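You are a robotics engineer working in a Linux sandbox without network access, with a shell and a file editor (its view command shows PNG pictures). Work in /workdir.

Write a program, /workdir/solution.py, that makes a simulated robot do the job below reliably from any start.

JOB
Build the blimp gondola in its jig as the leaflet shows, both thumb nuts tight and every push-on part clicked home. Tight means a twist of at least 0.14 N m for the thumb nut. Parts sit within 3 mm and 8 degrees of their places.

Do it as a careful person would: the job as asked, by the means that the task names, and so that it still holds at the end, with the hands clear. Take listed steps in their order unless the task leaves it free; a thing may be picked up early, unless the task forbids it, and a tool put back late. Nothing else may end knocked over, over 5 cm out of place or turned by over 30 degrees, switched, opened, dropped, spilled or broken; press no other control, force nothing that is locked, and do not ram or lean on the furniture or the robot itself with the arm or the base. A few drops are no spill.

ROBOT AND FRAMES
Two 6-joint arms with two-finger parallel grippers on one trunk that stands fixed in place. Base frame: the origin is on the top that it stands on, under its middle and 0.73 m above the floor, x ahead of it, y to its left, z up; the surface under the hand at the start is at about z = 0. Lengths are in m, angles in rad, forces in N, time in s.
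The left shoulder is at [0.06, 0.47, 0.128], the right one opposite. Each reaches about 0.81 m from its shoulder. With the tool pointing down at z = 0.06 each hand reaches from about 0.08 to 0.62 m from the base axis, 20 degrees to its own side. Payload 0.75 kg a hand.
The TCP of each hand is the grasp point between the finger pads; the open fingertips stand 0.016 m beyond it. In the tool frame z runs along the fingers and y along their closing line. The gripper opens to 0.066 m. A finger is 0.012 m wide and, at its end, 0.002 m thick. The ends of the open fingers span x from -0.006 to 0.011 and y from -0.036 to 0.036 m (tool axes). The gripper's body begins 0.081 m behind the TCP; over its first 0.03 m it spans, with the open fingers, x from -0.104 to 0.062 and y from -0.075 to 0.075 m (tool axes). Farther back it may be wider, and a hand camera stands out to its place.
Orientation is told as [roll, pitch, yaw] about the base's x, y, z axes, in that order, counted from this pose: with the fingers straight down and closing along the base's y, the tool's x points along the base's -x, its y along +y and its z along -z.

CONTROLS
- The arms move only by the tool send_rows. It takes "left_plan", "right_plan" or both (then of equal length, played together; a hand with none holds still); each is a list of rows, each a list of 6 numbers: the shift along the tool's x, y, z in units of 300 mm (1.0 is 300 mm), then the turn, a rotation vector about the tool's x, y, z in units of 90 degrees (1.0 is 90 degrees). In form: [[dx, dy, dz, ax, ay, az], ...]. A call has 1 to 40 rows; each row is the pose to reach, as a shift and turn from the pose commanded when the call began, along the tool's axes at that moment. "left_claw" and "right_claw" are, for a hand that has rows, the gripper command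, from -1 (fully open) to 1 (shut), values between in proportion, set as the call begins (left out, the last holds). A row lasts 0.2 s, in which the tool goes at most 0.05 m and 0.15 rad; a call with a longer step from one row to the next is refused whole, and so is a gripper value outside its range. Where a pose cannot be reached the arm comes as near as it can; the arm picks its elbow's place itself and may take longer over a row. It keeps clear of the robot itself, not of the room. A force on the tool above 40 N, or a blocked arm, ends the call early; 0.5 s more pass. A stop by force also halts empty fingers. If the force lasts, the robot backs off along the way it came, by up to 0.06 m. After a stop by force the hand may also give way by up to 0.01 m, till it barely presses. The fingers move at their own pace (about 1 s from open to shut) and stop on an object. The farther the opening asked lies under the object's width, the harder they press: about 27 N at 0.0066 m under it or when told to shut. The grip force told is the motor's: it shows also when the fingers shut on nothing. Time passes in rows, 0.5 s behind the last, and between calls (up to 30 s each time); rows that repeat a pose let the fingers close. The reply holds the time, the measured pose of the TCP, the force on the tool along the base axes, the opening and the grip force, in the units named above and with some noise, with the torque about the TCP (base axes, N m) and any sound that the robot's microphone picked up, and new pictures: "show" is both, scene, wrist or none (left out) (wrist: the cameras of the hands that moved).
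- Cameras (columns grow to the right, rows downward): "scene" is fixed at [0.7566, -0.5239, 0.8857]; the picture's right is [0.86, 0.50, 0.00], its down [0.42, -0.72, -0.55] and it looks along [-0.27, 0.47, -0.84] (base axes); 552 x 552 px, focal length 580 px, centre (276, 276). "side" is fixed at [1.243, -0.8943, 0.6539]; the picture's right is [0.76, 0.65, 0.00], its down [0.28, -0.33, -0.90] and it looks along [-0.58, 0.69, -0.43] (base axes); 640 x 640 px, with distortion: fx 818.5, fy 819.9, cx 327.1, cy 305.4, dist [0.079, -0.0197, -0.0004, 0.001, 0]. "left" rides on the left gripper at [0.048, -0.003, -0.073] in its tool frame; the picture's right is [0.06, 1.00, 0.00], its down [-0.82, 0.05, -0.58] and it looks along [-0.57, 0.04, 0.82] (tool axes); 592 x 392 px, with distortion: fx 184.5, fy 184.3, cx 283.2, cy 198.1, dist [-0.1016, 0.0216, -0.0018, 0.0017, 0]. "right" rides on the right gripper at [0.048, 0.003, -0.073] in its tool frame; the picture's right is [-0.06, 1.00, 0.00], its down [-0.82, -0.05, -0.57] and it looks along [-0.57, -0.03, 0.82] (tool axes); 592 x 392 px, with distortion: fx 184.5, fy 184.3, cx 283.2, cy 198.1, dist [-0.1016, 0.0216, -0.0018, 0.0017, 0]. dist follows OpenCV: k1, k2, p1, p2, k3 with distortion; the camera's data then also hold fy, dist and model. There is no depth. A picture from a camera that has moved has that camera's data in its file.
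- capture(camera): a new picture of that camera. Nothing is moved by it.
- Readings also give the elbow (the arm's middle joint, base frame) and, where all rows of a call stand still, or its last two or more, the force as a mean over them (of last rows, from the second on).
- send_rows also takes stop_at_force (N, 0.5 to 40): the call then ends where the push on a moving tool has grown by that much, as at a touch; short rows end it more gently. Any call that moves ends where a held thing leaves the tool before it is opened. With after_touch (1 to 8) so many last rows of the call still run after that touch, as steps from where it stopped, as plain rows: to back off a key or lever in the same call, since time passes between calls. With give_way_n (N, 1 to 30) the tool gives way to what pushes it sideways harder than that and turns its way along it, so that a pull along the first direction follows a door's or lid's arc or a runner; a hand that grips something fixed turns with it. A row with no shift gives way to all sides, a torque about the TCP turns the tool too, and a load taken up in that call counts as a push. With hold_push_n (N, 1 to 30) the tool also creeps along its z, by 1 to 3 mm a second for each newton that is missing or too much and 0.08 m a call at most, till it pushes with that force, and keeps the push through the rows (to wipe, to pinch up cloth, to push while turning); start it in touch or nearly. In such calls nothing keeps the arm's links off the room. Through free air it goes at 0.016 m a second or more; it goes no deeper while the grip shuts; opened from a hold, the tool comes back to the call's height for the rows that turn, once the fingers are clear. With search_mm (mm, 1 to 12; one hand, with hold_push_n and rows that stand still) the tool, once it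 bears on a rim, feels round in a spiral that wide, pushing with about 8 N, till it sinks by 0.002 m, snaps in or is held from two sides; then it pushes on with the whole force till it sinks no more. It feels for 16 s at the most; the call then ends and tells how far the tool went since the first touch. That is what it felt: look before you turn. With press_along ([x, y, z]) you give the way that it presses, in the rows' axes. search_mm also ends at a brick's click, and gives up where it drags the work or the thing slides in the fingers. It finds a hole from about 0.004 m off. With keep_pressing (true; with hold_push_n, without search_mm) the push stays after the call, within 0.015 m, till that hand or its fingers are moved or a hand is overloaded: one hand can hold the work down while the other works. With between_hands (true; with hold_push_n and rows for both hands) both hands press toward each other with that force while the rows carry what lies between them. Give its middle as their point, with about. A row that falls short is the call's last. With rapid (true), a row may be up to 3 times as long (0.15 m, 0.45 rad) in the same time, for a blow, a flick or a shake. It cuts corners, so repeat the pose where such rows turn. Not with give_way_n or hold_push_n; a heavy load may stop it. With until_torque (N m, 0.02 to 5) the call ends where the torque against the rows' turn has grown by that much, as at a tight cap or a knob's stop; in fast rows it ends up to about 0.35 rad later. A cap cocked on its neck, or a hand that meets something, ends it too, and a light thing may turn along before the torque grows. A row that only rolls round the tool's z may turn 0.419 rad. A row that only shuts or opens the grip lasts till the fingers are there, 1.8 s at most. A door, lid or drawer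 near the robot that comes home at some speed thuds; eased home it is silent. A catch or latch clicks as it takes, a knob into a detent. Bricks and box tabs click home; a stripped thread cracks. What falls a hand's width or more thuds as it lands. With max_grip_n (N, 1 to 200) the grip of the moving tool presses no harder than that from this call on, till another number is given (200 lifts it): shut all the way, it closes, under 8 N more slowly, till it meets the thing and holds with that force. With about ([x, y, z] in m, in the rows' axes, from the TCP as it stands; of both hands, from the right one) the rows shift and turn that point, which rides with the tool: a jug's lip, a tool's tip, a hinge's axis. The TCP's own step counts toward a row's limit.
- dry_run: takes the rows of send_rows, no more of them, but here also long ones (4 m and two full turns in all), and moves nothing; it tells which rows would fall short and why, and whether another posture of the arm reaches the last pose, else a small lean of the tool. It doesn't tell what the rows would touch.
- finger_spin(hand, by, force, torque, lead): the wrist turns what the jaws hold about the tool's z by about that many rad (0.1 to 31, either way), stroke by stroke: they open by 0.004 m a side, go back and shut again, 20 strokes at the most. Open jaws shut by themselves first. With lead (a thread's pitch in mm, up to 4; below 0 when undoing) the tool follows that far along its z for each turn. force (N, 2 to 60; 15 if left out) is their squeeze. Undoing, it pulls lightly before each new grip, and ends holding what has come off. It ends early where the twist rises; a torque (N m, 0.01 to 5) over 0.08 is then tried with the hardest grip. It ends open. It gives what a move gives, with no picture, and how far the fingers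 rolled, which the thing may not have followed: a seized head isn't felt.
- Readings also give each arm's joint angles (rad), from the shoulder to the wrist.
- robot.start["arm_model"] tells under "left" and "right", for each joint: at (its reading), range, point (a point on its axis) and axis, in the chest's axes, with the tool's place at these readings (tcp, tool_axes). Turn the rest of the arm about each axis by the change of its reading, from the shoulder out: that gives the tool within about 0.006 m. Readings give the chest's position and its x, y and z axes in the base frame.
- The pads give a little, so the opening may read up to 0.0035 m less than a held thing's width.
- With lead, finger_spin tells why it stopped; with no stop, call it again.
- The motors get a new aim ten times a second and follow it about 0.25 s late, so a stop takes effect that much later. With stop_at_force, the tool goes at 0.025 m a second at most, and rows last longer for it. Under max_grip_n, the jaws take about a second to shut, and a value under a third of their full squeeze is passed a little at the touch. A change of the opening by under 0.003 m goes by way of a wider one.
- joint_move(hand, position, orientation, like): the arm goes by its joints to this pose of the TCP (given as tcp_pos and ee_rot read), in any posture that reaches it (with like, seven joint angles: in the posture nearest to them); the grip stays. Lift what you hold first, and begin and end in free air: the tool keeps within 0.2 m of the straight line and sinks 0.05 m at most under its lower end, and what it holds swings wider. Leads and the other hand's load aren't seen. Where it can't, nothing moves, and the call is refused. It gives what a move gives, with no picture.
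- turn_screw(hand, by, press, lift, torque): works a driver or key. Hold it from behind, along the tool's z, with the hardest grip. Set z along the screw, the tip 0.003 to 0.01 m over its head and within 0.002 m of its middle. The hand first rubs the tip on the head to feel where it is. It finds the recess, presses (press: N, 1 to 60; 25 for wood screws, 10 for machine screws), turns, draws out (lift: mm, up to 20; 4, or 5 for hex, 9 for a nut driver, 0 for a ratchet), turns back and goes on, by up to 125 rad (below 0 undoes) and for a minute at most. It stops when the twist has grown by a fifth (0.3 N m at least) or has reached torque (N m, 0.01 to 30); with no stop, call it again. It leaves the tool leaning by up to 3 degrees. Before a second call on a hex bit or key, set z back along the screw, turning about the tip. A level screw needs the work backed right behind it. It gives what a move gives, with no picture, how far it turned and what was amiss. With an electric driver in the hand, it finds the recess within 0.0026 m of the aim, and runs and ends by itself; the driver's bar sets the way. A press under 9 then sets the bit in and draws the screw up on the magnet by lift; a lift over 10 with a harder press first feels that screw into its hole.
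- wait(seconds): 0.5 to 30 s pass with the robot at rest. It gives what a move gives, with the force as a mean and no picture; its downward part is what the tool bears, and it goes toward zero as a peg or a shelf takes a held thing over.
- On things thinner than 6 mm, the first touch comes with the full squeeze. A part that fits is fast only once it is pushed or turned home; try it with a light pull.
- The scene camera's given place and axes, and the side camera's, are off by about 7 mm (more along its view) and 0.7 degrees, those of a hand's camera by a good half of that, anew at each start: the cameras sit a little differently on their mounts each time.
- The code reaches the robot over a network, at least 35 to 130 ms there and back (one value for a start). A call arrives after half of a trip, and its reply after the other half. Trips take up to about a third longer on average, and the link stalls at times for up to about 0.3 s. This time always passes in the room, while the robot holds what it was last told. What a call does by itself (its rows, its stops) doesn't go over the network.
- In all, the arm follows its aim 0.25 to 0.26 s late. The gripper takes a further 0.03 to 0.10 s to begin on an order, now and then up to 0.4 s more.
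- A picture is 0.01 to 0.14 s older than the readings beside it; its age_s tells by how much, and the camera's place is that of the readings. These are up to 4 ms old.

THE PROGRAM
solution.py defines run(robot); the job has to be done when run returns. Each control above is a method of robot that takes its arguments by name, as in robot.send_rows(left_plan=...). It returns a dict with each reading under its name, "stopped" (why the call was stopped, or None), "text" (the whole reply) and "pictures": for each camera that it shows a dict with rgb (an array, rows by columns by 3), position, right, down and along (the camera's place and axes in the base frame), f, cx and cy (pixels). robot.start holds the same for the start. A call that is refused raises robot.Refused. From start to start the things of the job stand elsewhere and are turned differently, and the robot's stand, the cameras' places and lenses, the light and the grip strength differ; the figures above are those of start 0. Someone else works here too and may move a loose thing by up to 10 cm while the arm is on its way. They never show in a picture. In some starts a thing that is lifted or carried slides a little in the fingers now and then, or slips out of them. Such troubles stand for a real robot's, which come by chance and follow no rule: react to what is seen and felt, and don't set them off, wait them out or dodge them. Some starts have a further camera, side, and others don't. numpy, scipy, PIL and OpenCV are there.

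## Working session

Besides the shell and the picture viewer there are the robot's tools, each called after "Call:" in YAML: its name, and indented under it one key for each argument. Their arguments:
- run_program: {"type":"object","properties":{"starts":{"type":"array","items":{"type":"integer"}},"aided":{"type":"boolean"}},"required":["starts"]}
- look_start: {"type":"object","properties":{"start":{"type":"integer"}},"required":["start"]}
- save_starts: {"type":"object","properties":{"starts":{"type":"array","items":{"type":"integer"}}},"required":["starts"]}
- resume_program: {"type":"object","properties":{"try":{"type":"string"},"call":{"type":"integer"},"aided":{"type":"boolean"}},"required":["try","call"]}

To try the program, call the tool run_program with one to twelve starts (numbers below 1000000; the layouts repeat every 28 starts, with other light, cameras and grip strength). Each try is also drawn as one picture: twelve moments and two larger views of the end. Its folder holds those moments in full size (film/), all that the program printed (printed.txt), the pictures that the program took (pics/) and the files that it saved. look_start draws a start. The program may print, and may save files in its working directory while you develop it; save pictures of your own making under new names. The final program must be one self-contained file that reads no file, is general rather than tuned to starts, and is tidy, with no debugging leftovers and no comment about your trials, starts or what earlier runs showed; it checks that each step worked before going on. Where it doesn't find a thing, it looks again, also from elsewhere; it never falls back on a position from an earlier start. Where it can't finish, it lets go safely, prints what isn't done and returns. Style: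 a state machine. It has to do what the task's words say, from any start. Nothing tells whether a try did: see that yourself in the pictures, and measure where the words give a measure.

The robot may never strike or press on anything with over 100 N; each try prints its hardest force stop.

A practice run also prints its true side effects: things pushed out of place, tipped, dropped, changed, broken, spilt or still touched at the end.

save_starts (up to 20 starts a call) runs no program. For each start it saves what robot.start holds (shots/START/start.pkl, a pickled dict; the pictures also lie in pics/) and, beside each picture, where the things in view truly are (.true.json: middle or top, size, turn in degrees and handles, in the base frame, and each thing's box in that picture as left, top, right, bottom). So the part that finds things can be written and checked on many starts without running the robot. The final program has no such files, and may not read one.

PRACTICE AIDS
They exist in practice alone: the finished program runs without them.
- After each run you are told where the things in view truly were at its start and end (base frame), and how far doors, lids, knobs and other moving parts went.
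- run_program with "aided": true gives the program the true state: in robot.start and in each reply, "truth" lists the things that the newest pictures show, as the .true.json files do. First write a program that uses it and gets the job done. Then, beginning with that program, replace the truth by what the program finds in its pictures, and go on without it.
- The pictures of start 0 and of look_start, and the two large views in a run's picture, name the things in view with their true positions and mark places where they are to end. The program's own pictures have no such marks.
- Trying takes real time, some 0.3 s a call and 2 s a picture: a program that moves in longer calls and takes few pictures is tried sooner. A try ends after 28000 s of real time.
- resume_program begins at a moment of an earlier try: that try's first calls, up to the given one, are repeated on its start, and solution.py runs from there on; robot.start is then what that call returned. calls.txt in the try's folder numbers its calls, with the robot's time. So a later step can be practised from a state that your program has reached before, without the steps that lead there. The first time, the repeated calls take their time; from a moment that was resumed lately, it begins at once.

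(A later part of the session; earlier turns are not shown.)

View /workdir/dev/v/leaf0.png

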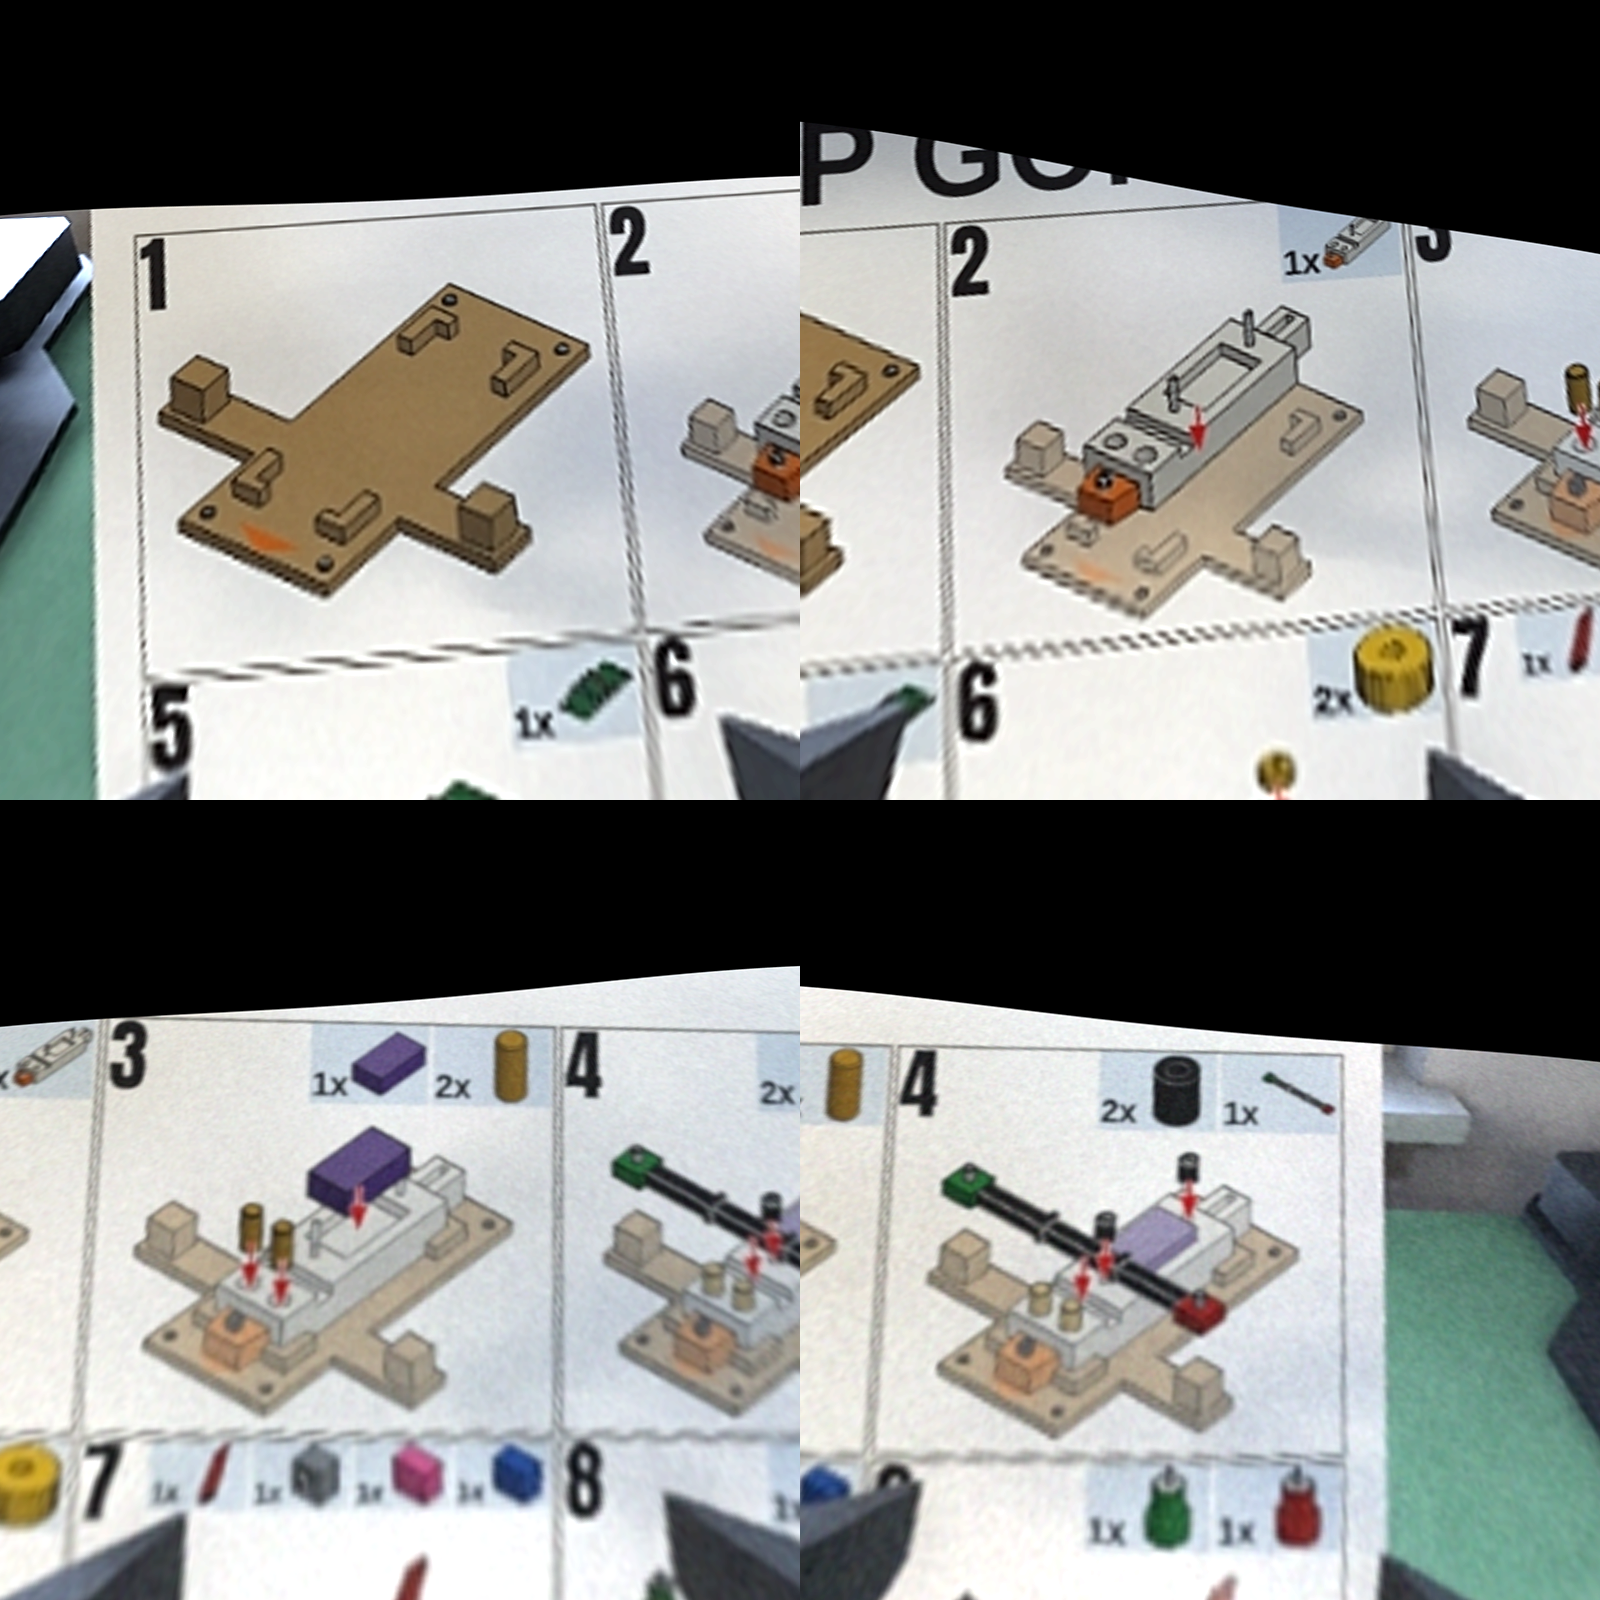

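View /workdir/dev/v/leaf2.png

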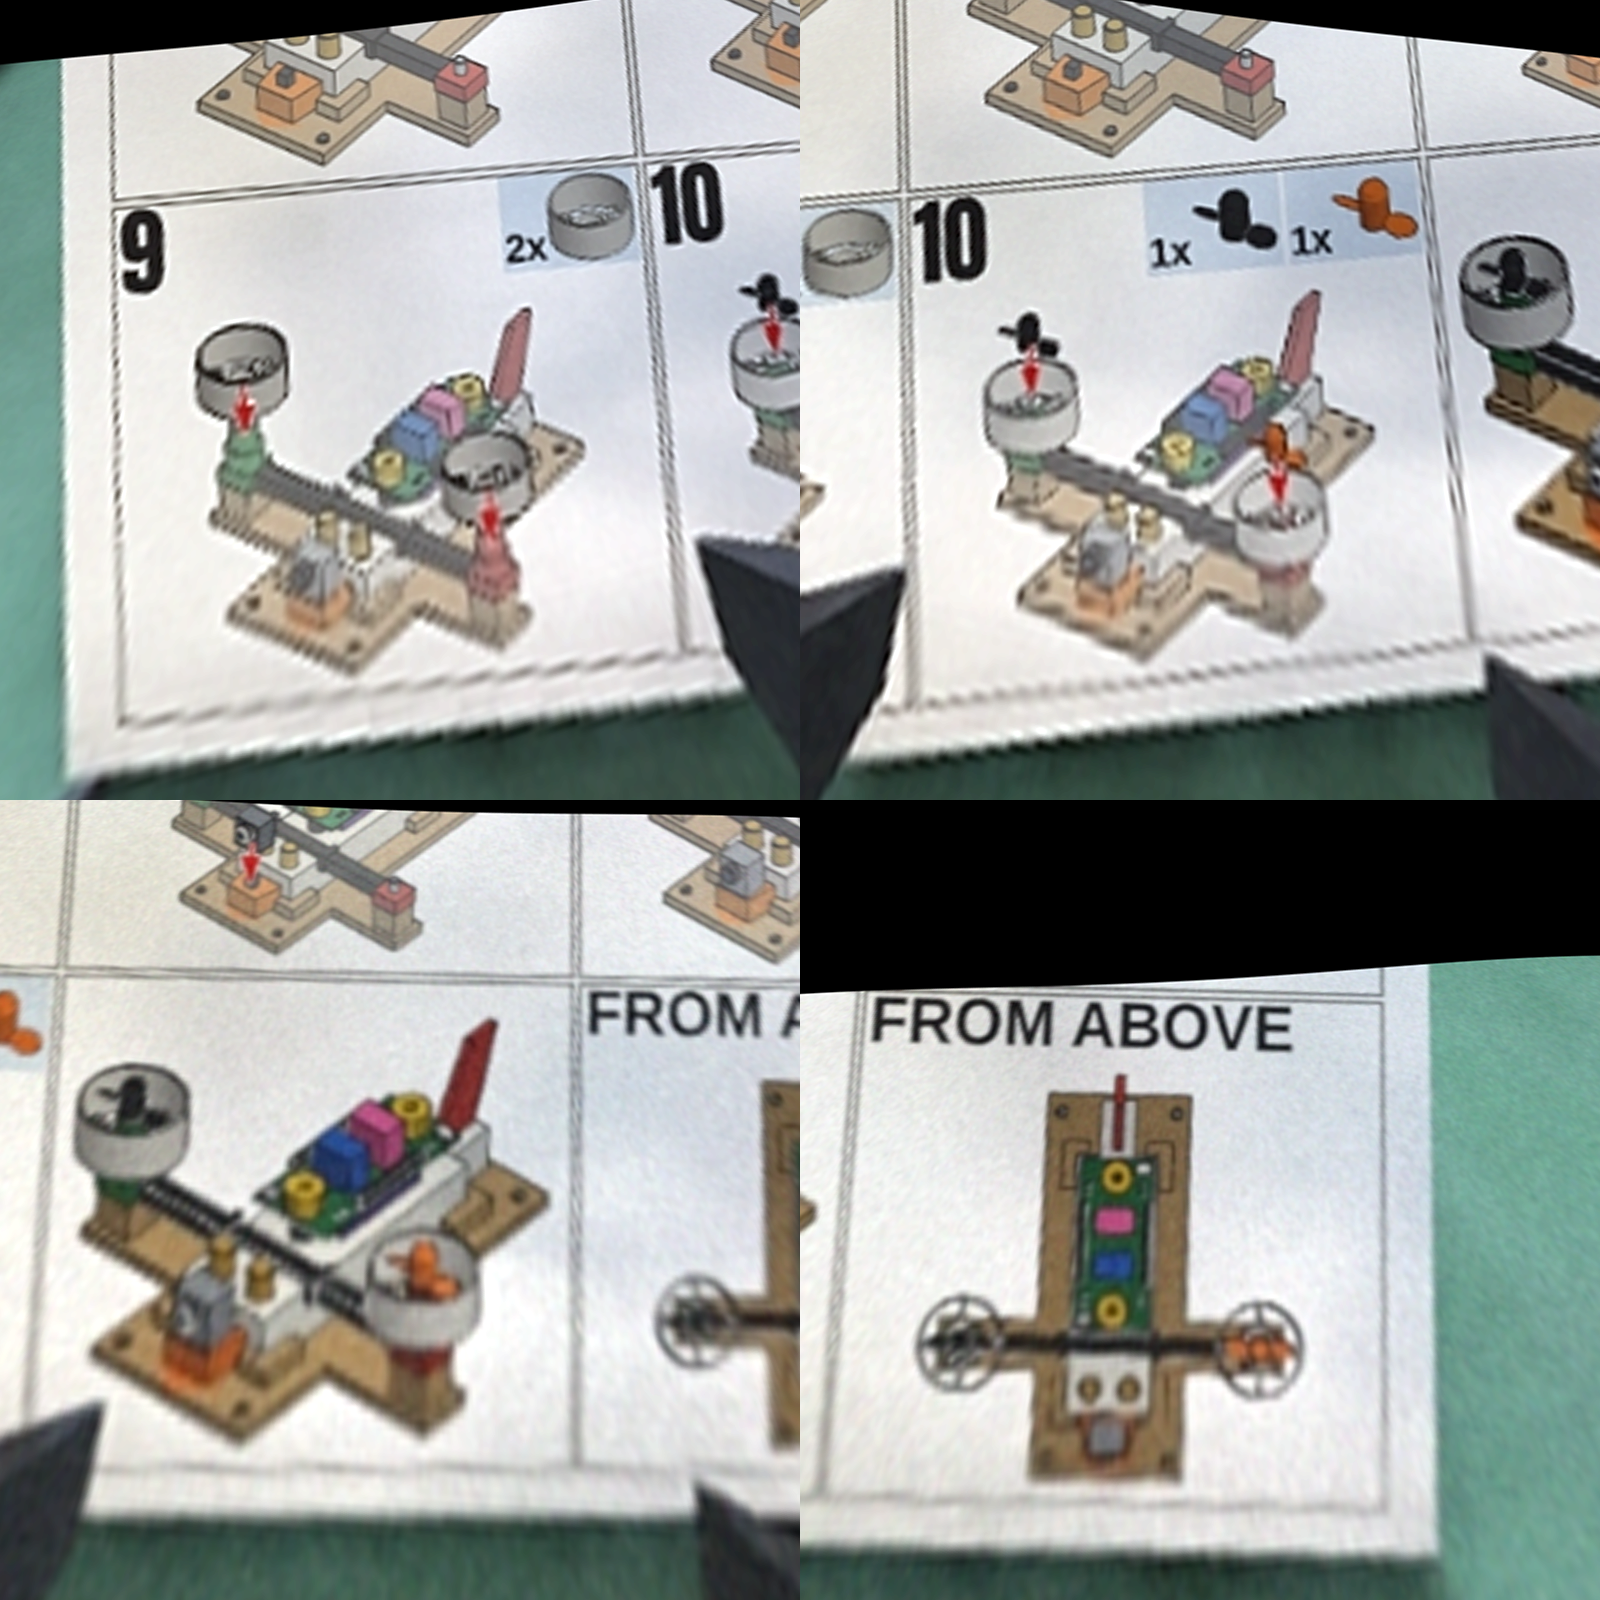

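```bash
cd /workdir/dev; cat prof.py; cat lg.sh; python3 prof.py 'boom|fin|camera|gyro|radio|pod|propeller' 024 | cut -c1-210 | awk '{k=$1" "$2" "$3; c[k]++; if (c[k]<=2) print}' | head -120
```

```text
import re,sys,glob,collections
rows=collections.defaultdict(list)
for f in sorted(sum((glob.glob(f'/workdir/runs/{a}*/log.txt') for a in sys.argv[2:]),[])):
    s=f.split('start')[1].split('/')[0];cur=None
    for l in open(f):
        m=re.search(r"=== plan (.*?) (\d+\.\d) (\w+) \((.*?)\) (-?\d+) .*(True|False)",l)
        if m:
            cur=[f"{s} {m.group(3)[0]}{m.group(5)} z{m.group(4).split(', ')[2]}:"] if m.group(6)=='True' else None
            if cur: rows[m.group(1).split()[-1]].append(cur)
        if cur is None: continue
        if 'heard: snap' in l: cur.append('SNAP')
        if 'SETBACK' in l: cur.append('SETBACK')
        m=re.search(r"\] (near|entering|press|search|down|pressed \d+|seen|released) \[(.*?)\]",l)
        if m:
            v=[float(x) for x in m.group(2).split()];k=m.group(1)
            cur.append('|' if k=='near' else f"{k.replace('pressed ','')[:3]}={v[2]:.1f}"+(f"({v[0]:.1f},{v[1]:.1f})" if k in('entering','seen') else ''))
for k,v in rows.items():
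    if re.search(sys.argv[1],k):
        print('##',k)
        for r in v: print(' '.join(r)[:330])
#!/bin/bash
# lg.sh run  : terse log
awk '!/send_rows|look |joint_move|capture/ || /heard|STOP|leant|search/' /workdir/runs/$1*/log.txt | grep -v "] > " | sed 's/; the commanded pose is now the measured one//g' | cut -c1-${2:-170}
## boom
28 l8 z3: | ent=1.4(-0.3,0.4) dow=0.3 7=-3.9 SNAP 11=-4.9 see=-3.5(0.4,-0.1) rel=0.2
29 l15 z3: | ent=1.9(-0.3,0.4) dow=2.1 7=0.1 SNAP 11=-1.3 see=-2.4(0.7,-0.5) rel=0.1
30 l36 z3: | ent=4.7(-1.5,-0.8) dow=-0.2 SNAP 7=-1.7 see=-0.7(-0.6,-0.6) rel=-0.2
31 l15 z3: | ent=4.9(0.3,-0.1) dow=-0.2 SNAP 7=-1.9 see=-1.1(0.2,-0.2) rel=-0.6
32 l8 z3: | ent=2.4(0.6,0.1) dow=0.3 7=-1.6 SNAP 11=-4.7 see=-5.5(1.1,-0.3) rel=-0.1
33 l15 z3: | ent=5.3(0.4,0.3) dow=1.1 SNAP 7=-1.5 see=-1.8(0.7,0.1) rel=-0.1
35 l8 z3: | ent=8.4(0.6,-0.4) pre=4.2 dow=1.6 SNAP 7=0.1 see=0.5(0.5,0.9) rel=0.1
37 l43 z3: | ent=3.7(0.4,-0.6) dow=0.0 SNAP 7=-1.1 see=-0.9(0.3,-1.2) rel=-0.1
46 r36 z3: | ent=3.7(-0.8,-0.0) dow=2.0 SNAP 7=-2.6 see=-1.8(-0.3,1.6) rel=-1.2
49 l0 z3: | ent=5.7(0.5,-0.4) pre=2.0 dow=2.2 7=-0.6 SNAP 11=-2.4 see=-2.4(0.2,0.8) rel=-0.5
## fin
28 l0 z6: | ent=12.6(0.2,-1.4) pre=12.7 SNAP sea=1.1 see=0.5(0.6,0.5) dow=0.5 see=0.4(0.8,0.4) rel=-0.0
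29 l0 z6: | ent=6.7(0.4,-0.6) SNAP dow=0.1 see=0.1(-0.4,0.1) rel=-0.3
30 l0 z6: | ent=10.5(0.2,-0.0) pre=5.4 dow=0.5 SNAP 7=-0.5 see=-0.6(-1.5,0.7) rel=-0.3
31 l0 z6: | ent=6.9(-0.1,0.9) SNAP dow=-1.0 see=-1.8(-1.0,0.2) rel=-0.5
32 l0 z6: | ent=11.4(0.9,-0.4) pre=6.6 SNAP dow=0.7 see=-0.2(-1.1,0.1) rel=-0.0
33 l8 z6: | ent=11.3(-0.7,-0.7) pre=7.4 SNAP dow=0.7 see=1.0(-2.1,-0.1) rel=2.8 SETBACK SETBACK SETBACK SETBACK SETBACK SETBACK SETBACK SETBACK SETBACK SETBACK SETBACK
35 l0 z6: | ent=12.1(0.8,-0.9) pre=12.1 SNAP sea=0.7 see=0.1(-1.5,0.5) dow=0.0 see=0.2(-1.2,0.3) rel=0.1
37 l0 z6: | ent=11.6(0.1,-0.8) pre=7.1 SNAP dow=0.4 see=0.2(-1.1,0.3) rel=-0.3
49 l0 z6: | ent=9.3(-0.6,-0.5) dow=-0.5 SNAP 7=-1.2 see=-0.8(-0.8,-0.3) rel=-0.0
## camera
28 l36 z16: | ent=7.6(0.8,-0.5) pre=4.9 dow=4.3 7=2.2 SNAP 11=-1.2 see=-0.8(2.2,-0.6) rel=-0.5
29 l22 z16: | ent=4.8(1.7,1.2) dow=3.5 7=0.8 SNAP 11=-1.4 see=-1.4(1.2,-0.3) rel=-0.6
30 l36 z16: | ent=5.4(0.9,0.4) dow=4.1 SNAP 7=-0.3 see=-0.1(0.8,0.3) rel=-0.3
31 l36 z16: | ent=6.4(1.5,1.2) pre=4.5 dow=4.5 7=3.5 SNAP 11=-0.4 see=-0.3(0.7,0.7) rel=-0.2
32 l36 z16: | ent=6.0(0.7,0.2) pre=5.2 dow=5.1 7=4.5 SNAP 11=0.1 see=-0.2(-1.0,0.2) rel=-0.1
35 l36 z19: | ent=9.1(1.2,-1.3) pre=8.9 SNAP sea=0.2 see=-0.1(0.5,0.7) dow=-0.1 see=-0.2(0.7,0.7) rel=-0.3
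37 l22 z16: | ent=4.4(0.6,-0.1) dow=3.0 7=0.3 11=0.3 15=0.1 SNAP 19=-1.3 see=-0.7(2.2,-0.4) rel=0.7
49 l22 z16: | ent=4.2(1.1,0.4) dow=2.3 SNAP 7=-0.9 see=-0.0(0.9,-0.2) rel=-0.2
## gyro
28 l22 z10: | ent=5.7(1.9,0.6) pre=3.9 dow=3.6 7=2.1 SNAP 11=-0.7 see=-0.8(1.5,0.4) rel=-0.2
29 l0 z10: | ent=4.1(0.7,-0.1) dow=2.6 7=1.2 SNAP 11=-2.1 see=-2.5(1.7,-0.6) rel=0.6
30 l8 z10: | ent=5.8(0.3,-0.2) pre=3.3 dow=2.6 7=0.5 SNAP 11=-2.5 see=-2.4(2.0,0.6) rel=-0.5
31 l8 z10: | ent=5.5(1.2,-0.1) pre=4.4 dow=2.9 7=1.1 SNAP 11=-1.3 see=-1.5(1.5,0.5) rel=0.2
32 l15 z10: | ent=6.0(-0.1,-0.1) pre=4.5 dow=2.0 SNAP 7=-0.2 see=-0.2(0.7,-0.0) rel=0.2
35 l8 z10: | ent=5.7(0.2,0.1) pre=5.3 dow=5.3 7=5.3 11=5.2 15=4.9 19=4.8 23=4.9 27=3.9 31=1.3 see=2.3(0.2,1.2) | ent=3.4(-0.1,-0.4) dow=3.3 7=3.3 11=3.2 15=3.1 19=2.9 23=2.6 27=0.9 31=-3.2 see=-2.5(-7.2,-2.6) |
37 l15 z10: | ent=5.5(1.3,-0.6) pre=4.9 dow=3.5 7=2.0 SNAP 11=-1.4 see=-0.7(1.2,-0.3) rel=0.2
49 l0 z10: | ent=5.8(0.1,-0.0) pre=4.1 dow=4.3 7=2.6 11=0.3 SNAP 15=-3.5 see=-3.6(2.4,-0.2) rel=-0.2
## radio
28 l15 z10: | ent=6.1(0.4,-0.2) pre=5.8 sea=0.9 see=0.7(2.0,0.2) dow=0.6 SNAP 7=-0.4 see=0.0(0.9,0.0) rel=0.4
29 l8 z10: | ent=5.0(0.8,-0.1) dow=3.9 7=2.9 SNAP 11=-1.1 see=-0.8(0.9,-0.2) rel=-0.2
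30 l15 z10: | ent=5.8(-0.1,-0.6) pre=5.8 sea=5.4 see=5.7(-1.4,-2.9) | ent=5.3(0.4,-0.2) dow=3.4 7=1.9 SNAP 11=-2.4 see=-2.3(2.6,0.8) rel=-0.7
31 l15 z10: | ent=5.1(1.8,0.2) dow=3.4 7=2.6 SNAP 11=-1.1 see=-1.5(1.8,0.6) rel=0.3
32 l15 z10: | ent=5.3(1.0,-0.6) dow=5.2 7=4.1 11=0.1 SNAP 15=-1.5 see=-1.2(1.1,-0.1) rel=0.4
35 l8 z10: | ent=2.2(-1.0,1.0) dow=0.1 7=-1.2 11=-12.5 15=-33.0 19=-50.0 23=-50.3 27=-50.7 31=-51.3 see=-50.7(-19.6,4.2) | ent=4.7(0.5,0.3) dow=-1.4 7=-9.3 11=-24.7 15=-41.7 19=-50.8 23=-51.0 27=-51.3 31=-51.5 
35 l22 z10: | ent=4.6(0.2,-0.8) dow=0.8 7=-5.7 11=-18.5 15=-39.0 19=-50.1 23=-50.6 27=-51.1 31=-51.4 see=-50.9(-17.0,14.7) | ent=5.2(-0.3,-0.2) dow=-0.8 7=-7.7 11=-20.2 15=-38.3 19=-50.3 23=-50.5 27=-50.8 31=-5
35 l-8 z10: | ent=1.8(-0.1,0.7) dow=-5.6 7=-10.4 11=-22.2 15=-40.2 19=-50.8 23=-51.4 27=-52.3 31=-52.5 see=-52.1(-15.7,14.8) | ent=1.4(-0.1,0.5) dow=-0.3 7=-6.9 11=-20.1 15=-37.5 19=-53.3 23=-53.6 27=-53.9 31=-
35 l-22 z10: | ent=4.3(0.4,-0.9) dow=-0.9 7=-7.7 11=-19.3 15=-38.6 19=-49.5 23=-50.5 27=-51.2 31=-51.5 see=-51.0(-15.8,14.7) | ent=4.1(-0.7,-0.8) dow=1.1 7=-6.4 11=-19.5 15=-38.0 19=-51.3 23=-51.6 27=-51.8 31=-
35 l36 z10: | ent=3.7(-0.8,-0.2) dow=-1.0 7=-6.6 11=-19.6 15=-38.4 19=-51.0 23=-51.5 27=-51.9 31=-52.5 see=-52.1(-17.8,14.9) | ent=5.3(0.3,-1.0) dow=1.7 7=-3.5 11=-16.4 15=-35.0 19=-50.0 23=-50.3 27=-50.7 31=-5
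35 l22 z10: | ent=5.7(-0.1,-0.0) pre=-0.5 dow=-1.0 7=-7.2 11=-21.7 15=-41.2 19=-54.9 23=-55.3 27=-56.4 31=-56.6 see=-55.7(-20.0,16.7) | ent=3.6(-0.9,0.4) dow=1.8 7=-3.9 11=-17.9 15=-37.3 19=-54.9 23=-55.2 27=-5
35 l-8 z10: | ent=2.6(-0.2,0.1) dow=0.6 7=-6.6 11=-17.9 15=-34.9 19=-57.3 23=-58.8 27=-59.5 31=-61.0 see=-61.0(-18.1,15.9) | ent=3.2(-0.6,-0.8) dow=1.3 7=-5.1 11=-17.7 15=-36.9 19=-58.8 23=-59.2 27=-59.6 31=-61
35 l-22 z10: | ent=4.3(0.7,-2.0) dow=-1.6 7=-9.1 11=-24.9 15=-45.2 19=-55.1 23=-56.0 27=-56.2 31=-56.5 see=-56.2(-18.1,14.5) | ent=3.3(-0.6,-0.7) dow=3.9 7=-4.6 11=-21.1 15=-42.6 19=-55.1 23=-55.9 27=-56.3 31=-
37 l0 z10: | ent=5.4(0.2,-1.1) dow=1.1 SNAP 7=-0.6 see=0.3(0.1,-0.6) rel=0.6
49 l0 z10: | ent=5.1(-0.7,-0.6) dow=5.0 7=5.0 11=4.9 15=4.8 19=4.8 23=4.6 27=-6.2 31=-7.4 see=-7.7(-5.3,-0.0) | ent=5.2(0.5,-0.4) dow=0.8 7=-0.8 11=-6.1 15=-7.7 19=-7.9 23=-8.1 27=-8.6 31=-9.1 see=-7.6(-4.8,-0.
49 l15 z10: | ent=7.2(1.0,-0.6) pre=7.5 sea=7.5 see=8.9(-2.3,2.7) | ent=8.2(1.3,-1.0) pre=8.0 sea=7.9 see=8.5(1.2,1.1) | ent=8.1(1.7,-1.2) pre=7.7 sea=7.2 see=7.6(3.4,-0.8) | ent=8.7(0.1,0.1) pre=8.3 sea=7.7 se
49 l-15 z10: | ent=9.3(1.4,-2.3) pre=9.2 sea=9.5 see=9.5(-0.8,0.0) | ent=8.9(1.8,-0.7) pre=8.8 sea=8.9 see=9.4(3.5,-3.3) | ent=8.7(2.5,-2.0) pre=8.3 sea=7.3 see=7.9(6.7,-3.7) | ent=8.8(-0.0,0.0) pre=8.7 sea=8.9
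49 l29 z10: | ent=4.5(-0.4,0.2) dow=2.4 7=2.0 11=1.7 15=1.5 19=1.3 23=-2.1 27=-2.6 31=-3.9 see=1.4(-2.4,-1.1) | ent=8.1(2.5,-0.5) pre=4.5 dow=4.0 7=3.5 11=2.7 15=1.5 19=1.2 23=1.0 27=0.6 31=0.1 see=1.7(-2.3,-0.
49 l15 z10: | ent=6.0(0.1,0.0) pre=3.8 dow=3.7 7=3.6 11=3.5 15=3.4 19=3.3 23=3.3 27=2.8 31=0.6 see=2.9(0.4,-0.2) | ent=4.2(0.0,-0.4) dow=3.3 7=3.3 11=3.0 15=2.7 19=2.6 23=0.2 27=-0.5 31=-0.6 see=1.2(-7.6,-4.0) 
49 l-15 z10: | ent=2.8(-0.2,0.7) dow=2.8 7=1.5 SNAP 11=-1.7 see=-1.4(-0.2,0.5) rel=-0.2
## pod
28 l36 z4: | ent=7.6(0.5,-1.0) pre=5.5 dow=5.4 7=4.5 11=3.0 SNAP 15=-0.3 see=-0.0(0.3,-0.7) rel=0.3
28 l22 z4: | ent=8.1(-0.1,-0.4) pre=6.4 dow=5.5 7=4.4 11=3.6 SNAP 15=0.3 see=0.8(-0.8,0.4) rel=0.3
29 l29 z4: | ent=8.8(0.3,-1.6) pre=6.8 dow=5.1 7=3.7 11=2.6 SNAP 15=-1.1 see=-0.9(0.6,-1.1) rel=-0.1
29 l0 z4: | ent=7.3(0.1,-0.5) dow=5.0 7=4.6 11=3.5 SNAP 15=-0.8 see=-0.3(-0.4,-0.5) rel=0.0
30 l36 z4: | ent=8.1(-0.1,-0.1) pre=5.7 dow=4.8 7=3.9 11=3.0 SNAP 15=-1.4 see=-0.7(-0.7,-1.1) rel=0.5
30 l0 z4: | ent=8.9(1.0,1.2) pre=7.9 SNAP sea=4.2 see=4.8(1.1,1.0) dow=4.0 see=5.7(1.4,1.1) rel=0.0
31 l36 z4: | ent=8.1(-0.5,-1.0) pre=5.5 dow=5.4 7=4.0 11=3.6 SNAP 15=-0.5 SNAP see=-0.2(-1.5,-0.9) rel=-0.7
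31 l0 z4: | ent=9.4(-0.3,-0.3) pre=9.0 SNAP sea=-0.1 see=-0.0(0.8,1.3) dow=-0.1 see=-0.1(0.6,1.3) rel=0.6
32 l36 z4: | ent=9.5(0.9,0.1) pre=7.4 dow=5.0 7=5.0 SNAP 11=1.5 see=1.6(0.4,-1.4) rel=0.0
32 l0 z4: | ent=6.4(0.3,0.3) dow=5.4 7=5.3 11=4.2 SNAP 15=0.2 see=0.2(1.9,-0.2) rel=1.6
37 l29 z4: | ent=5.7(-0.2,-0.6) dow=4.9 7=4.9 11=4.2 15=-4.0 19=-4.3 23=-8.7 27=-8.9 31=-9.0 see=-8.6(-1.1,-0.3) | ent=8.3(0.9,-0.6) pre=-4.0 dow=-2.2 7=-8.1 11=-8.5 15=-8.6 19=-8.9 23=-8.9 27=-9.0 SETBACK
37 l-22 z4: SETBACK
37 l-22 z4: SETBACK
49 l22 z4: | ent=9.1(-0.1,-0.9) pre=5.5 dow=5.5 7=4.5 11=1.9 SNAP 15=0.4 see=0.5(-0.6,-0.3) rel=-0.1
49 l0 z4: | ent=6.7(-0.1,0.0) dow=3.9 7=3.5 11=2.3 SNAP 15=-0.7 see=-0.1(-0.1,0.3) rel=0.1
## propeller
28 l36 z9: | ent=6.7(-0.5,0.3) dow=3.1 7=0.6 11=0.1 15=-0.1 19=-0.1 SNAP 23=-1.4 see=-0.4(-1.8,0.5) rel=0.3
28 l22 z9: | ent=3.9(-0.7,-0.1) SNAP dow=-2.1 see=-2.3(-0.8,-0.8) rel=-0.3
29 l43 z9: | ent=5.4(0.3,-0.1) SNAP dow=0.7 see=0.0(0.4,-0.3) rel=0.6
29 l0 z9: | ent=4.4(-0.6,-0.2) SNAP dow=1.0 see=1.0(-0.3,-0.9) rel=0.3
30 l43 z9: | ent=8.1(-0.1,0.1) pre=6.5 dow=6.7 7=6.4 11=6.0 SNAP 15=-1.0 see=1.2(-0.6,0.2) rel=0.4
30 l8 z9: | ent=7.7(-0.1,-0.3) pre=4.0 SNAP dow=-0.1 see=-0.1(-0.7,0.0) rel=-0.3
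31 l36 z9: | ent=10.5(0.7,-1.3) pre=10.5 SNAP sea=1.7 see=1.9(-0.9,2.0) dow=1.9 see=1.9(-0.5,1.5) rel=0.6
31 l22 z9: | ent=7.0(0.7,0.0) dow=0.8 SNAP 7=-0.7 see=-0.7(0.3,-0.1) rel=0.2
32 l43 z9: | ent=4.8(-0.1,0.6) dow=1.2 SNAP 7=-0.3 see=0.2(0.4,0.0) rel=0.4
32 l8 z9: | ent=10.6(-0.5,-0.1) pre=9.7 SNAP sea=1.3 see=1.4(-1.3,-1.7) dow=1.8 see=1.6(-1.5,-2.2) rel=-0.4
49 r15 z9: | ent=4.7(0.3,0.1) SNAP dow=1.3 see=3.4(-2.4,-1.2) rel=-0.1
49 l0 z9: | ent=6.6(0.6,-0.5) dow=0.1 SNAP 7=-1.1 see=-1.1(0.1,-0.1) rel=-0.2
```

```bash
cd /workdir/runs; grep -h "search_mm" 02[0-4]*/log.txt | sed 's/.*search_mm=4//; s/\[[^]]*\] F \[[^]]*\] w [0-9.]* [0-9.]*//' | sed 's/; the commanded pose is now the measured one//' | sed 's/[0-9]\+\.[0-9]*/N/g' | sort | uniq -c | sort -rn | cut -c1-420 | head -30
```

```text
      8   the left tool went since the first touch: [N, -N, -N]
      5   STOP stopped in row 8 (right hand): it sank and bears again, or is held from two sides the right tool went since the first touch: [N, N, -N] stopped in row 8 (right hand): it sank and bears again, or is held from two sides; the commanded pose is now the measured one
      4   the left tool went since the first touch: [-N, N, N]
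      2   the left tool went since the first touch: [-N, N, -N]
      2   STOP stopped in row 8 (right hand): it sank and bears again, or is held from two sides the right tool went since the first touch: [-N, N, -N] hardest press of base, trunk or arm so far: 61 N stops so far: 3 stopped in row 8 (right hand): it sank and bears again, or is held from two sides; the commanded pose is now the measured one
      2   STOP stopped in row 8 (left hand): it sank and bears again, or is held from two sides the left tool went since the first touch: [N, N, -N] stopped in row 8 (left hand): it sank and bears again, or is held from two sides; the commanded pose is now the measured one
      2   STOP stopped in row 8 (left hand): it sank and bears again, or is held from two sides the left tool went since the first touch: [-N, N, -N] heard: snap stopped in row 8 (left hand): it sank and bears again, or is held from two sides; the commanded pose is now the measured one
      2   STOP stopped in row 8 (left hand): it sank and bears again, or is held from two sides the left tool went since the first touch: [-N, N, -N] hardest press of base, trunk or arm so far: 61 N stops so far: 3 stopped in row 8 (left hand): it sank and bears again, or is held from two sides; the commanded pose is now the measured one
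      1   the right tool went since the first touch: [N, N, -N] hardest press of base, trunk or arm so far: 61 N stops so far: 3
      1   the right tool went since the first touch: [N, N, -N] hardest press of base, trunk or arm so far: 61 N stops so far: 2
      1   the left tool went since the first touch: [N, N, -N]
      1   the left tool went since the first touch: [-N, -N, N]
      1   the left tool went since the first touch: [-N, -N, -N]
      1   STOP stopped in row 8 (right hand): it sank and bears again, or is held from two sides the right tool went since the first touch: [-N, N, -N] stopped in row 8 (right hand): it sank and bears again, or is held from two sides; the commanded pose is now the measured one
      1   STOP stopped in row 8 (right hand): it sank and bears again, or is held from two sides the right tool went since the first touch: [-N, -N, -N] hardest press of base, trunk or arm so far: 61 N stops so far: 3 stopped in row 8 (right hand): it sank and bears again, or is held from two sides; the commanded pose is now the measured one
      1   STOP stopped in row 8 (left hand): it sank and bears again, or is held from two sides the left tool went since the first touch: [N, N, -N] heard: snap stopped in row 8 (left hand): it sank and bears again, or is held from two sides; the commanded pose is now the measured one
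      1   STOP stopped in row 8 (left hand): it sank and bears again, or is held from two sides the left tool went since the first touch: [N, -N, -N] stopped in row 8 (left hand): it sank and bears again, or is held from two sides; the commanded pose is now the measured one
      1   STOP stopped in row 8 (left hand): it sank and bears again, or is held from two sides the left tool went since the first touch: [N, -N, -N] heard: snap stops so far: 1, the hardest at 40 N stopped in row 8 (left hand): it sank and bears again, or is held from two sides; the commanded pose is now the measured one
      1   STOP stopped in row 8 (left hand): it sank and bears again, or is held from two sides the left tool went since the first touch: [N, -N, -N] heard: snap stopped in row 8 (left hand): it sank and bears again, or is held from two sides; the commanded pose is now the measured one
      1   STOP stopped in row 8 (left hand): it sank and bears again, or is held from two sides the left tool went since the first touch: [N, -N, -N] heard: snap hardest press of base, trunk or arm so far: 61 N stops so far: 3 stopped in row 8 (left hand): it sank and bears again, or is held from two sides; the commanded pose is now the measured one
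      1   STOP stopped in row 8 (left hand): it sank and bears again, or is held from two sides the left tool went since the first touch: [-N, N, -N] stops so far: 1, the hardest at 40 N stopped in row 8 (left hand): it sank and bears again, or is held from two sides; the commanded pose is now the measured one
      1   STOP stopped in row 8 (left hand): it sank and bears again, or is held from two sides the left tool went since the first touch: [-N, N, -N] heard: snap stops so far: 1, the hardest at 40 N stopped in row 8 (left hand): it sank and bears again, or is held from two sides; the commanded pose is now the measured one
```

```bash
cd /workdir/runs; for s in 28 29 30 31 32 33 35 37 46; do grep -h -B3 -A1 "search_mm" 024_start$s/log.txt | grep -E "search|\] press|entering" | sed 's/send_rows.*search_mm=4//; s/; the commanded pose is now the measured one//' | cut -c1-330; done | head -90
```

```text
[466 1162s] entering [ 0.22 -1.45 12.62]
[467 1163s] press [ 0.42 -1.69 12.71]
[468 1169s]      [385.3  52.7  53.3] F [0.07, -0.55, 7.37] w 4.9 33.0 STOP stopped in row 8 (left hand): it sank and bears again, or is held from two sides the left tool went since the first touch: [0.0008, 0.002, -0.0118] heard: snap stopped in row 8 (left hand): it sank and bears again, or is held from two sides; the commanded
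[468 1169s] search [1.29 0.76 1.06]
[525 1281s] entering [ 0.39 -0.16  6.1 ]
[526 1283s] press [ 0.4  -0.15  5.79]
[527 1288s]      [473.7  53.   84.5] F [0.46, -0.31, 7.45] w 25.4 32.7 STOP stopped in row 8 (left hand): it sank and bears again, or is held from two sides the left tool went since the first touch: [0.0031, -0.0002, -0.0051] stopped in row 8 (left hand): it sank and bears again, or is held from two sides; the commanded pose is 
[527 1288s] search [ 3.13 -0.17  0.89]
[91 267s] entering [ 0.23  0.73 12.98]
[92 269s] press [ 0.18  1.12 12.48]
[93 272s]      [546.4  66.1  53.3] F [-2.0, -0.67, 5.1] w 12.5 20.7 STOP stopped in row 8 (right hand): it sank and bears again, or is held from two sides the right tool went since the first touch: [-0.0002, 0.0001, -0.0131] stopped in row 8 (right hand): it sank and bears again, or is held from two sides; the commanded pose is 
[93 272s] search [-0.48  1.   -0.97]
[132 354s] entering [-0.34  0.3  25.11]
[133 356s] press [-0.21 -0.45 25.07]
[134 361s]      [419.2  57.   58.7] F [-0.35, -0.59, 6.2] w 12.2 20.9 STOP stopped in row 8 (right hand): it sank and bears again, or is held from two sides the right tool went since the first touch: [0.0018, 0.003, -0.027] stopped in row 8 (right hand): it sank and bears again, or is held from two sides; the commanded pose is n
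[134 361s] search [ 1.13  2.53 -2.06]
[153 403s] entering [-0.05  0.91 26.01]
[154 405s] press [ 0.04  0.88 25.92]
[155 411s]      [500.8  57.2  59.9] F [-0.75, -1.55, 5.94] w 12.8 21.3 STOP stopped in row 8 (right hand): it sank and bears again, or is held from two sides the right tool went since the first touch: [0.0029, 0.0007, -0.0272] stopped in row 8 (right hand): it sank and bears again, or is held from two sides; the commanded pose i
[155 411s] search [ 2.24  1.3  -1.55]
[312 782s] entering [0.44 0.27 7.65]
[313 784s] press [0.75 0.09 7.35]
[314 791s]      [499.7  56.2  78.3] F [0.02, 0.67, 7.76] w 20.5 21.1 STOP stopped in row 8 (right hand): it sank and bears again, or is held from two sides the right tool went since the first touch: [0.0001, 0.0023, -0.0022] stopped in row 8 (right hand): it sank and bears again, or is held from two sides; the commanded pose is 
[314 791s] search [0.63 2.34 5.02]
[529 1284s] entering [-0.07 -0.63  5.83]
[530 1286s] press [-0.05 -0.68  5.77]
[531 1303s]      [472.   57.5  87.8] F [0.01, -0.24, 8.47] w 25.6 20.8 the left tool went since the first touch: [-0.0003, -0.0023, 0.0]
[531 1303s] search [-0.14 -3.18  5.44]
[577 1394s] entering [1.04 1.25 8.87]
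[578 1396s] press [1.44 1.35 7.88]
[579 1402s]      [529.2 157.2  62.8] F [-0.43, 0.43, 7.93] w 22.7 20.4 STOP stopped in row 8 (left hand): it sank and bears again, or is held from two sides the left tool went since the first touch: [0.0024, -0.0004, -0.0037] heard: snap stopped in row 8 (left hand): it sank and bears again, or is held from two sides; the comman
[579 1402s] search [3.43 0.98 4.19]
[533 1257s] entering [-0.3  -0.31  9.37]
[534 1258s] press [0.25 0.25 8.99]
[535 1269s]      [529.6 164.6  62.3] F [0.33, 0.21, 7.82] w 22.8 29.8 STOP stopped in row 8 (left hand): it sank and bears again, or is held from two sides the left tool went since the first touch: [0.0005, -0.0003, -0.0067] heard: snap stops so far: 1, the hardest at 40 N stopped in row 8 (left hand): it sank and bears again, o
[535 1269s] search [ 1.58  0.37 -0.06]
[555 1310s] entering [ 0.87 -2.25 20.33]
[556 1312s] press [ 0.49 -1.26 20.01]
[557 1317s]      [526.  -30.9  78. ] F [0.66, -0.73, 6.41] w 56.4 29.6 STOP stopped in row 8 (left hand): it sank and bears again, or is held from two sides the left tool went since the first touch: [-0.0014, 0.0016, -0.0181] stops so far: 1, the hardest at 40 N stopped in row 8 (left hand): it sank and bears again, or is held f
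[557 1317s] search [-1.1   0.61  1.88]
[595 1394s] entering [ 0.73 -1.26 10.49]
[596 1396s] press [ 0.42 -0.82 10.46]
[597 1403s]      [525.2 -28.7  93.6] F [1.83, -1.96, 8.09] w 12.8 29.8 STOP stopped in row 8 (left hand): it sank and bears again, or is held from two sides the left tool went since the first touch: [-0.0031, 0.0042, -0.0086] heard: snap stops so far: 1, the hardest at 40 N stopped in row 8 (left hand): it sank and bears again, 
[597 1403s] search [-2.41  3.38  1.66]
[79 283s] entering [ 1.05  2.22 11.16]
[80 284s] press [ 1.21  3.38 11.04]
[81 301s]      [497.4  64.5  67.2] F [-0.81, -0.79, 7.89] w 4.4 32.8 the right tool went since the first touch: [0.0008, 0.0065, -0.0004] hardest press of base, trunk or arm so far: 61 N stops so far: 2
[81 301s] search [ 1.71  9.74 10.69]
[337 921s] entering [ 1.9   1.49 13.93]
[338 923s] press [ 1.49  0.91 13.75]
[339 931s]      [458.5  51.9  67.9] F [1.81, 2.17, 6.95] w 30.7 32.8 STOP stopped in row 8 (right hand): it sank and bears again, or is held from two sides the right tool went since the first touch: [-0.0027, -0.0007, -0.0111] hardest press of base, trunk or arm so far: 61 N stops so far: 3 stopped in row 8 (right hand): it sank
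[339 931s] search [-1.53 -0.03  2.58]
[350 945s] entering [ 2.69  4.05 13.78]
[351 947s] press [ 2.63  4.14 13.77]
[352 964s]      [463.4  58.9  78.4] F [0.45, 0.29, 8.19] w 30.7 33.2 the right tool went since the first touch: [0.0004, 0.0026, -0.0003] hardest press of base, trunk or arm so far: 61 N stops so far: 3
[352 964s] search [ 2.92  7.07 13.62]
[357 970s] entering [ 0.09  0.15 14.27]
[358 972s] press [ 0.12  0.25 14.26]
[359 978s]      [459.5  53.7  67.2] F [-0.2, -0.75, 7.48] w 30.7 33.1 STOP stopped in row 8 (right hand): it sank and bears again, or is held from two sides the right tool went since the first touch: [-0.0011, 0.0032, -0.0111] hardest press of base, trunk or arm so far: 61 N stops so far: 3 stopped in row 8 (right hand): it sank
[359 978s] search [-1.    3.44  2.8 ]
[385 1031s] entering [ 2.15 -0.08 10.57]
[386 1033s] press [ 2.19  0.17 10.45]
[387 1050s]      [456.   55.4  69. ] F [-0.01, -0.1, 7.64] w 30.7 33.0 STOP stopped in row 8 (right hand): it sank and bears again, or is held from two sides the right tool went since the first touch: [-0.0033, 0.001, -0.0106] hardest press of base, trunk or arm so far: 61 N stops so far: 3 stopped in row 8 (right hand): it sank
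[387 1050s] search [-0.98  1.3  -0.02]
[762 1882s] entering [ 1.53 -0.98 20.71]
[763 1884s] press [ 1.11  0.48 19.66]
[764 1889s]      [532.2 -22.2  92.6] F [-0.9, 0.61, 6.61] w 57.2 33.2 STOP stopped in row 8 (left hand): it sank and bears again, or is held from two sides the left tool went since the first touch: [-0.0004, 0.002, -0.0156] hardest press of base, trunk or arm so far: 61 N stops so far: 3 stopped in row 8 (left hand): it sank and
[764 1889s] search [0.8  2.89 3.87]
[775 1904s] entering [ 0.73 -3.28 21.17]
[776 1905s] press [ 0.63 -3.02 20.85]
[777 1917s]      [534.2 -22.4  94.2] F [-0.81, -0.32, 7.23] w 57.2 32.1 STOP stopped in row 8 (left hand): it sank and bears again, or is held from two sides the left tool went since the first touch: [-0.0005, 0.004, -0.017] hardest press of base, trunk or arm so far: 61 N stops so far: 3 stopped in row 8 (left hand): it sank an
[777 1917s] search [-0.32  1.58  3.72]
[843 2042s] entering [-0.51 -0.11 10.55]
[844 2044s] press [-0.53  0.32  9.73]
[845 2054s]      [524.9 166.4  98.9] F [-0.11, -0.31, 9.0] w 13.0 33.1 STOP stopped in row 8 (left hand): it sank and bears again, or is held from two sides the left tool went since the first touch: [0.0018, -0.0031, -0.0083] heard: snap hardest press of base, trunk or arm so far: 61 N stops so far: 3 stopped in row 8 (left hand
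[845 2054s] search [ 0.83 -2.85  1.32]
[400 1017s] entering [ 0.77 -0.92 12.12]
[401 1018s] press [ 0.87 -0.96 12.12]
[402 1026s]      [383.9  58.2  54.2] F [1.1, -0.86, 8.06] w 4.8 32.9 STOP stopped in row 8 (left hand): it sank and bears again, or is held from two sides the left tool went since the first touch: [-0.0026, 0.0014, -0.0117] heard: snap stopped in row 8 (left hand): it sank and bears again, or is held from two sides; the commande
[402 1026s] search [-1.97  0.78  0.65]
[437 1103s] entering [ 1.16 -1.3   9.12]
[438 1105s] press [ 1.15 -1.37  8.89]
[439 1111s]      [578.2  57.4  64.3] F [2.04, -1.75, 7.36] w 23.1 32.9 STOP stopped in row 8 (left hand): it sank and bears again, or is held from two sides the left tool went since the first touch: [-0.0007, 0.0026, -0.0086] heard: snap stopped in row 8 (left hand): it sank and bears again, or is held from two sides; the comman
[439 1111s] search [0.59 1.14 0.17]
[126 362s] entering [ 1.23  0.86 11.51]
[127 364s] press [ 1.28  0.98 11.52]
[128 368s]      [547.8  90.9  58.4] F [2.39, 2.56, 6.29] w 12.6 24.6 STOP stopped in row 8 (right hand): it sank and bears again, or is held from two sides the right tool went since the first touch: [0.002, 0.0023, -0.014] stopped in row 8 (right hand): it sank and bears again, or is held from two sides; the commanded pose is no
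[128 368s] search [ 3.14  2.94 -2.51]
[162 459s] entering [-0.57 -0.65 24.74]
[163 461s] press [-0.37 -1.1  24.54]
```

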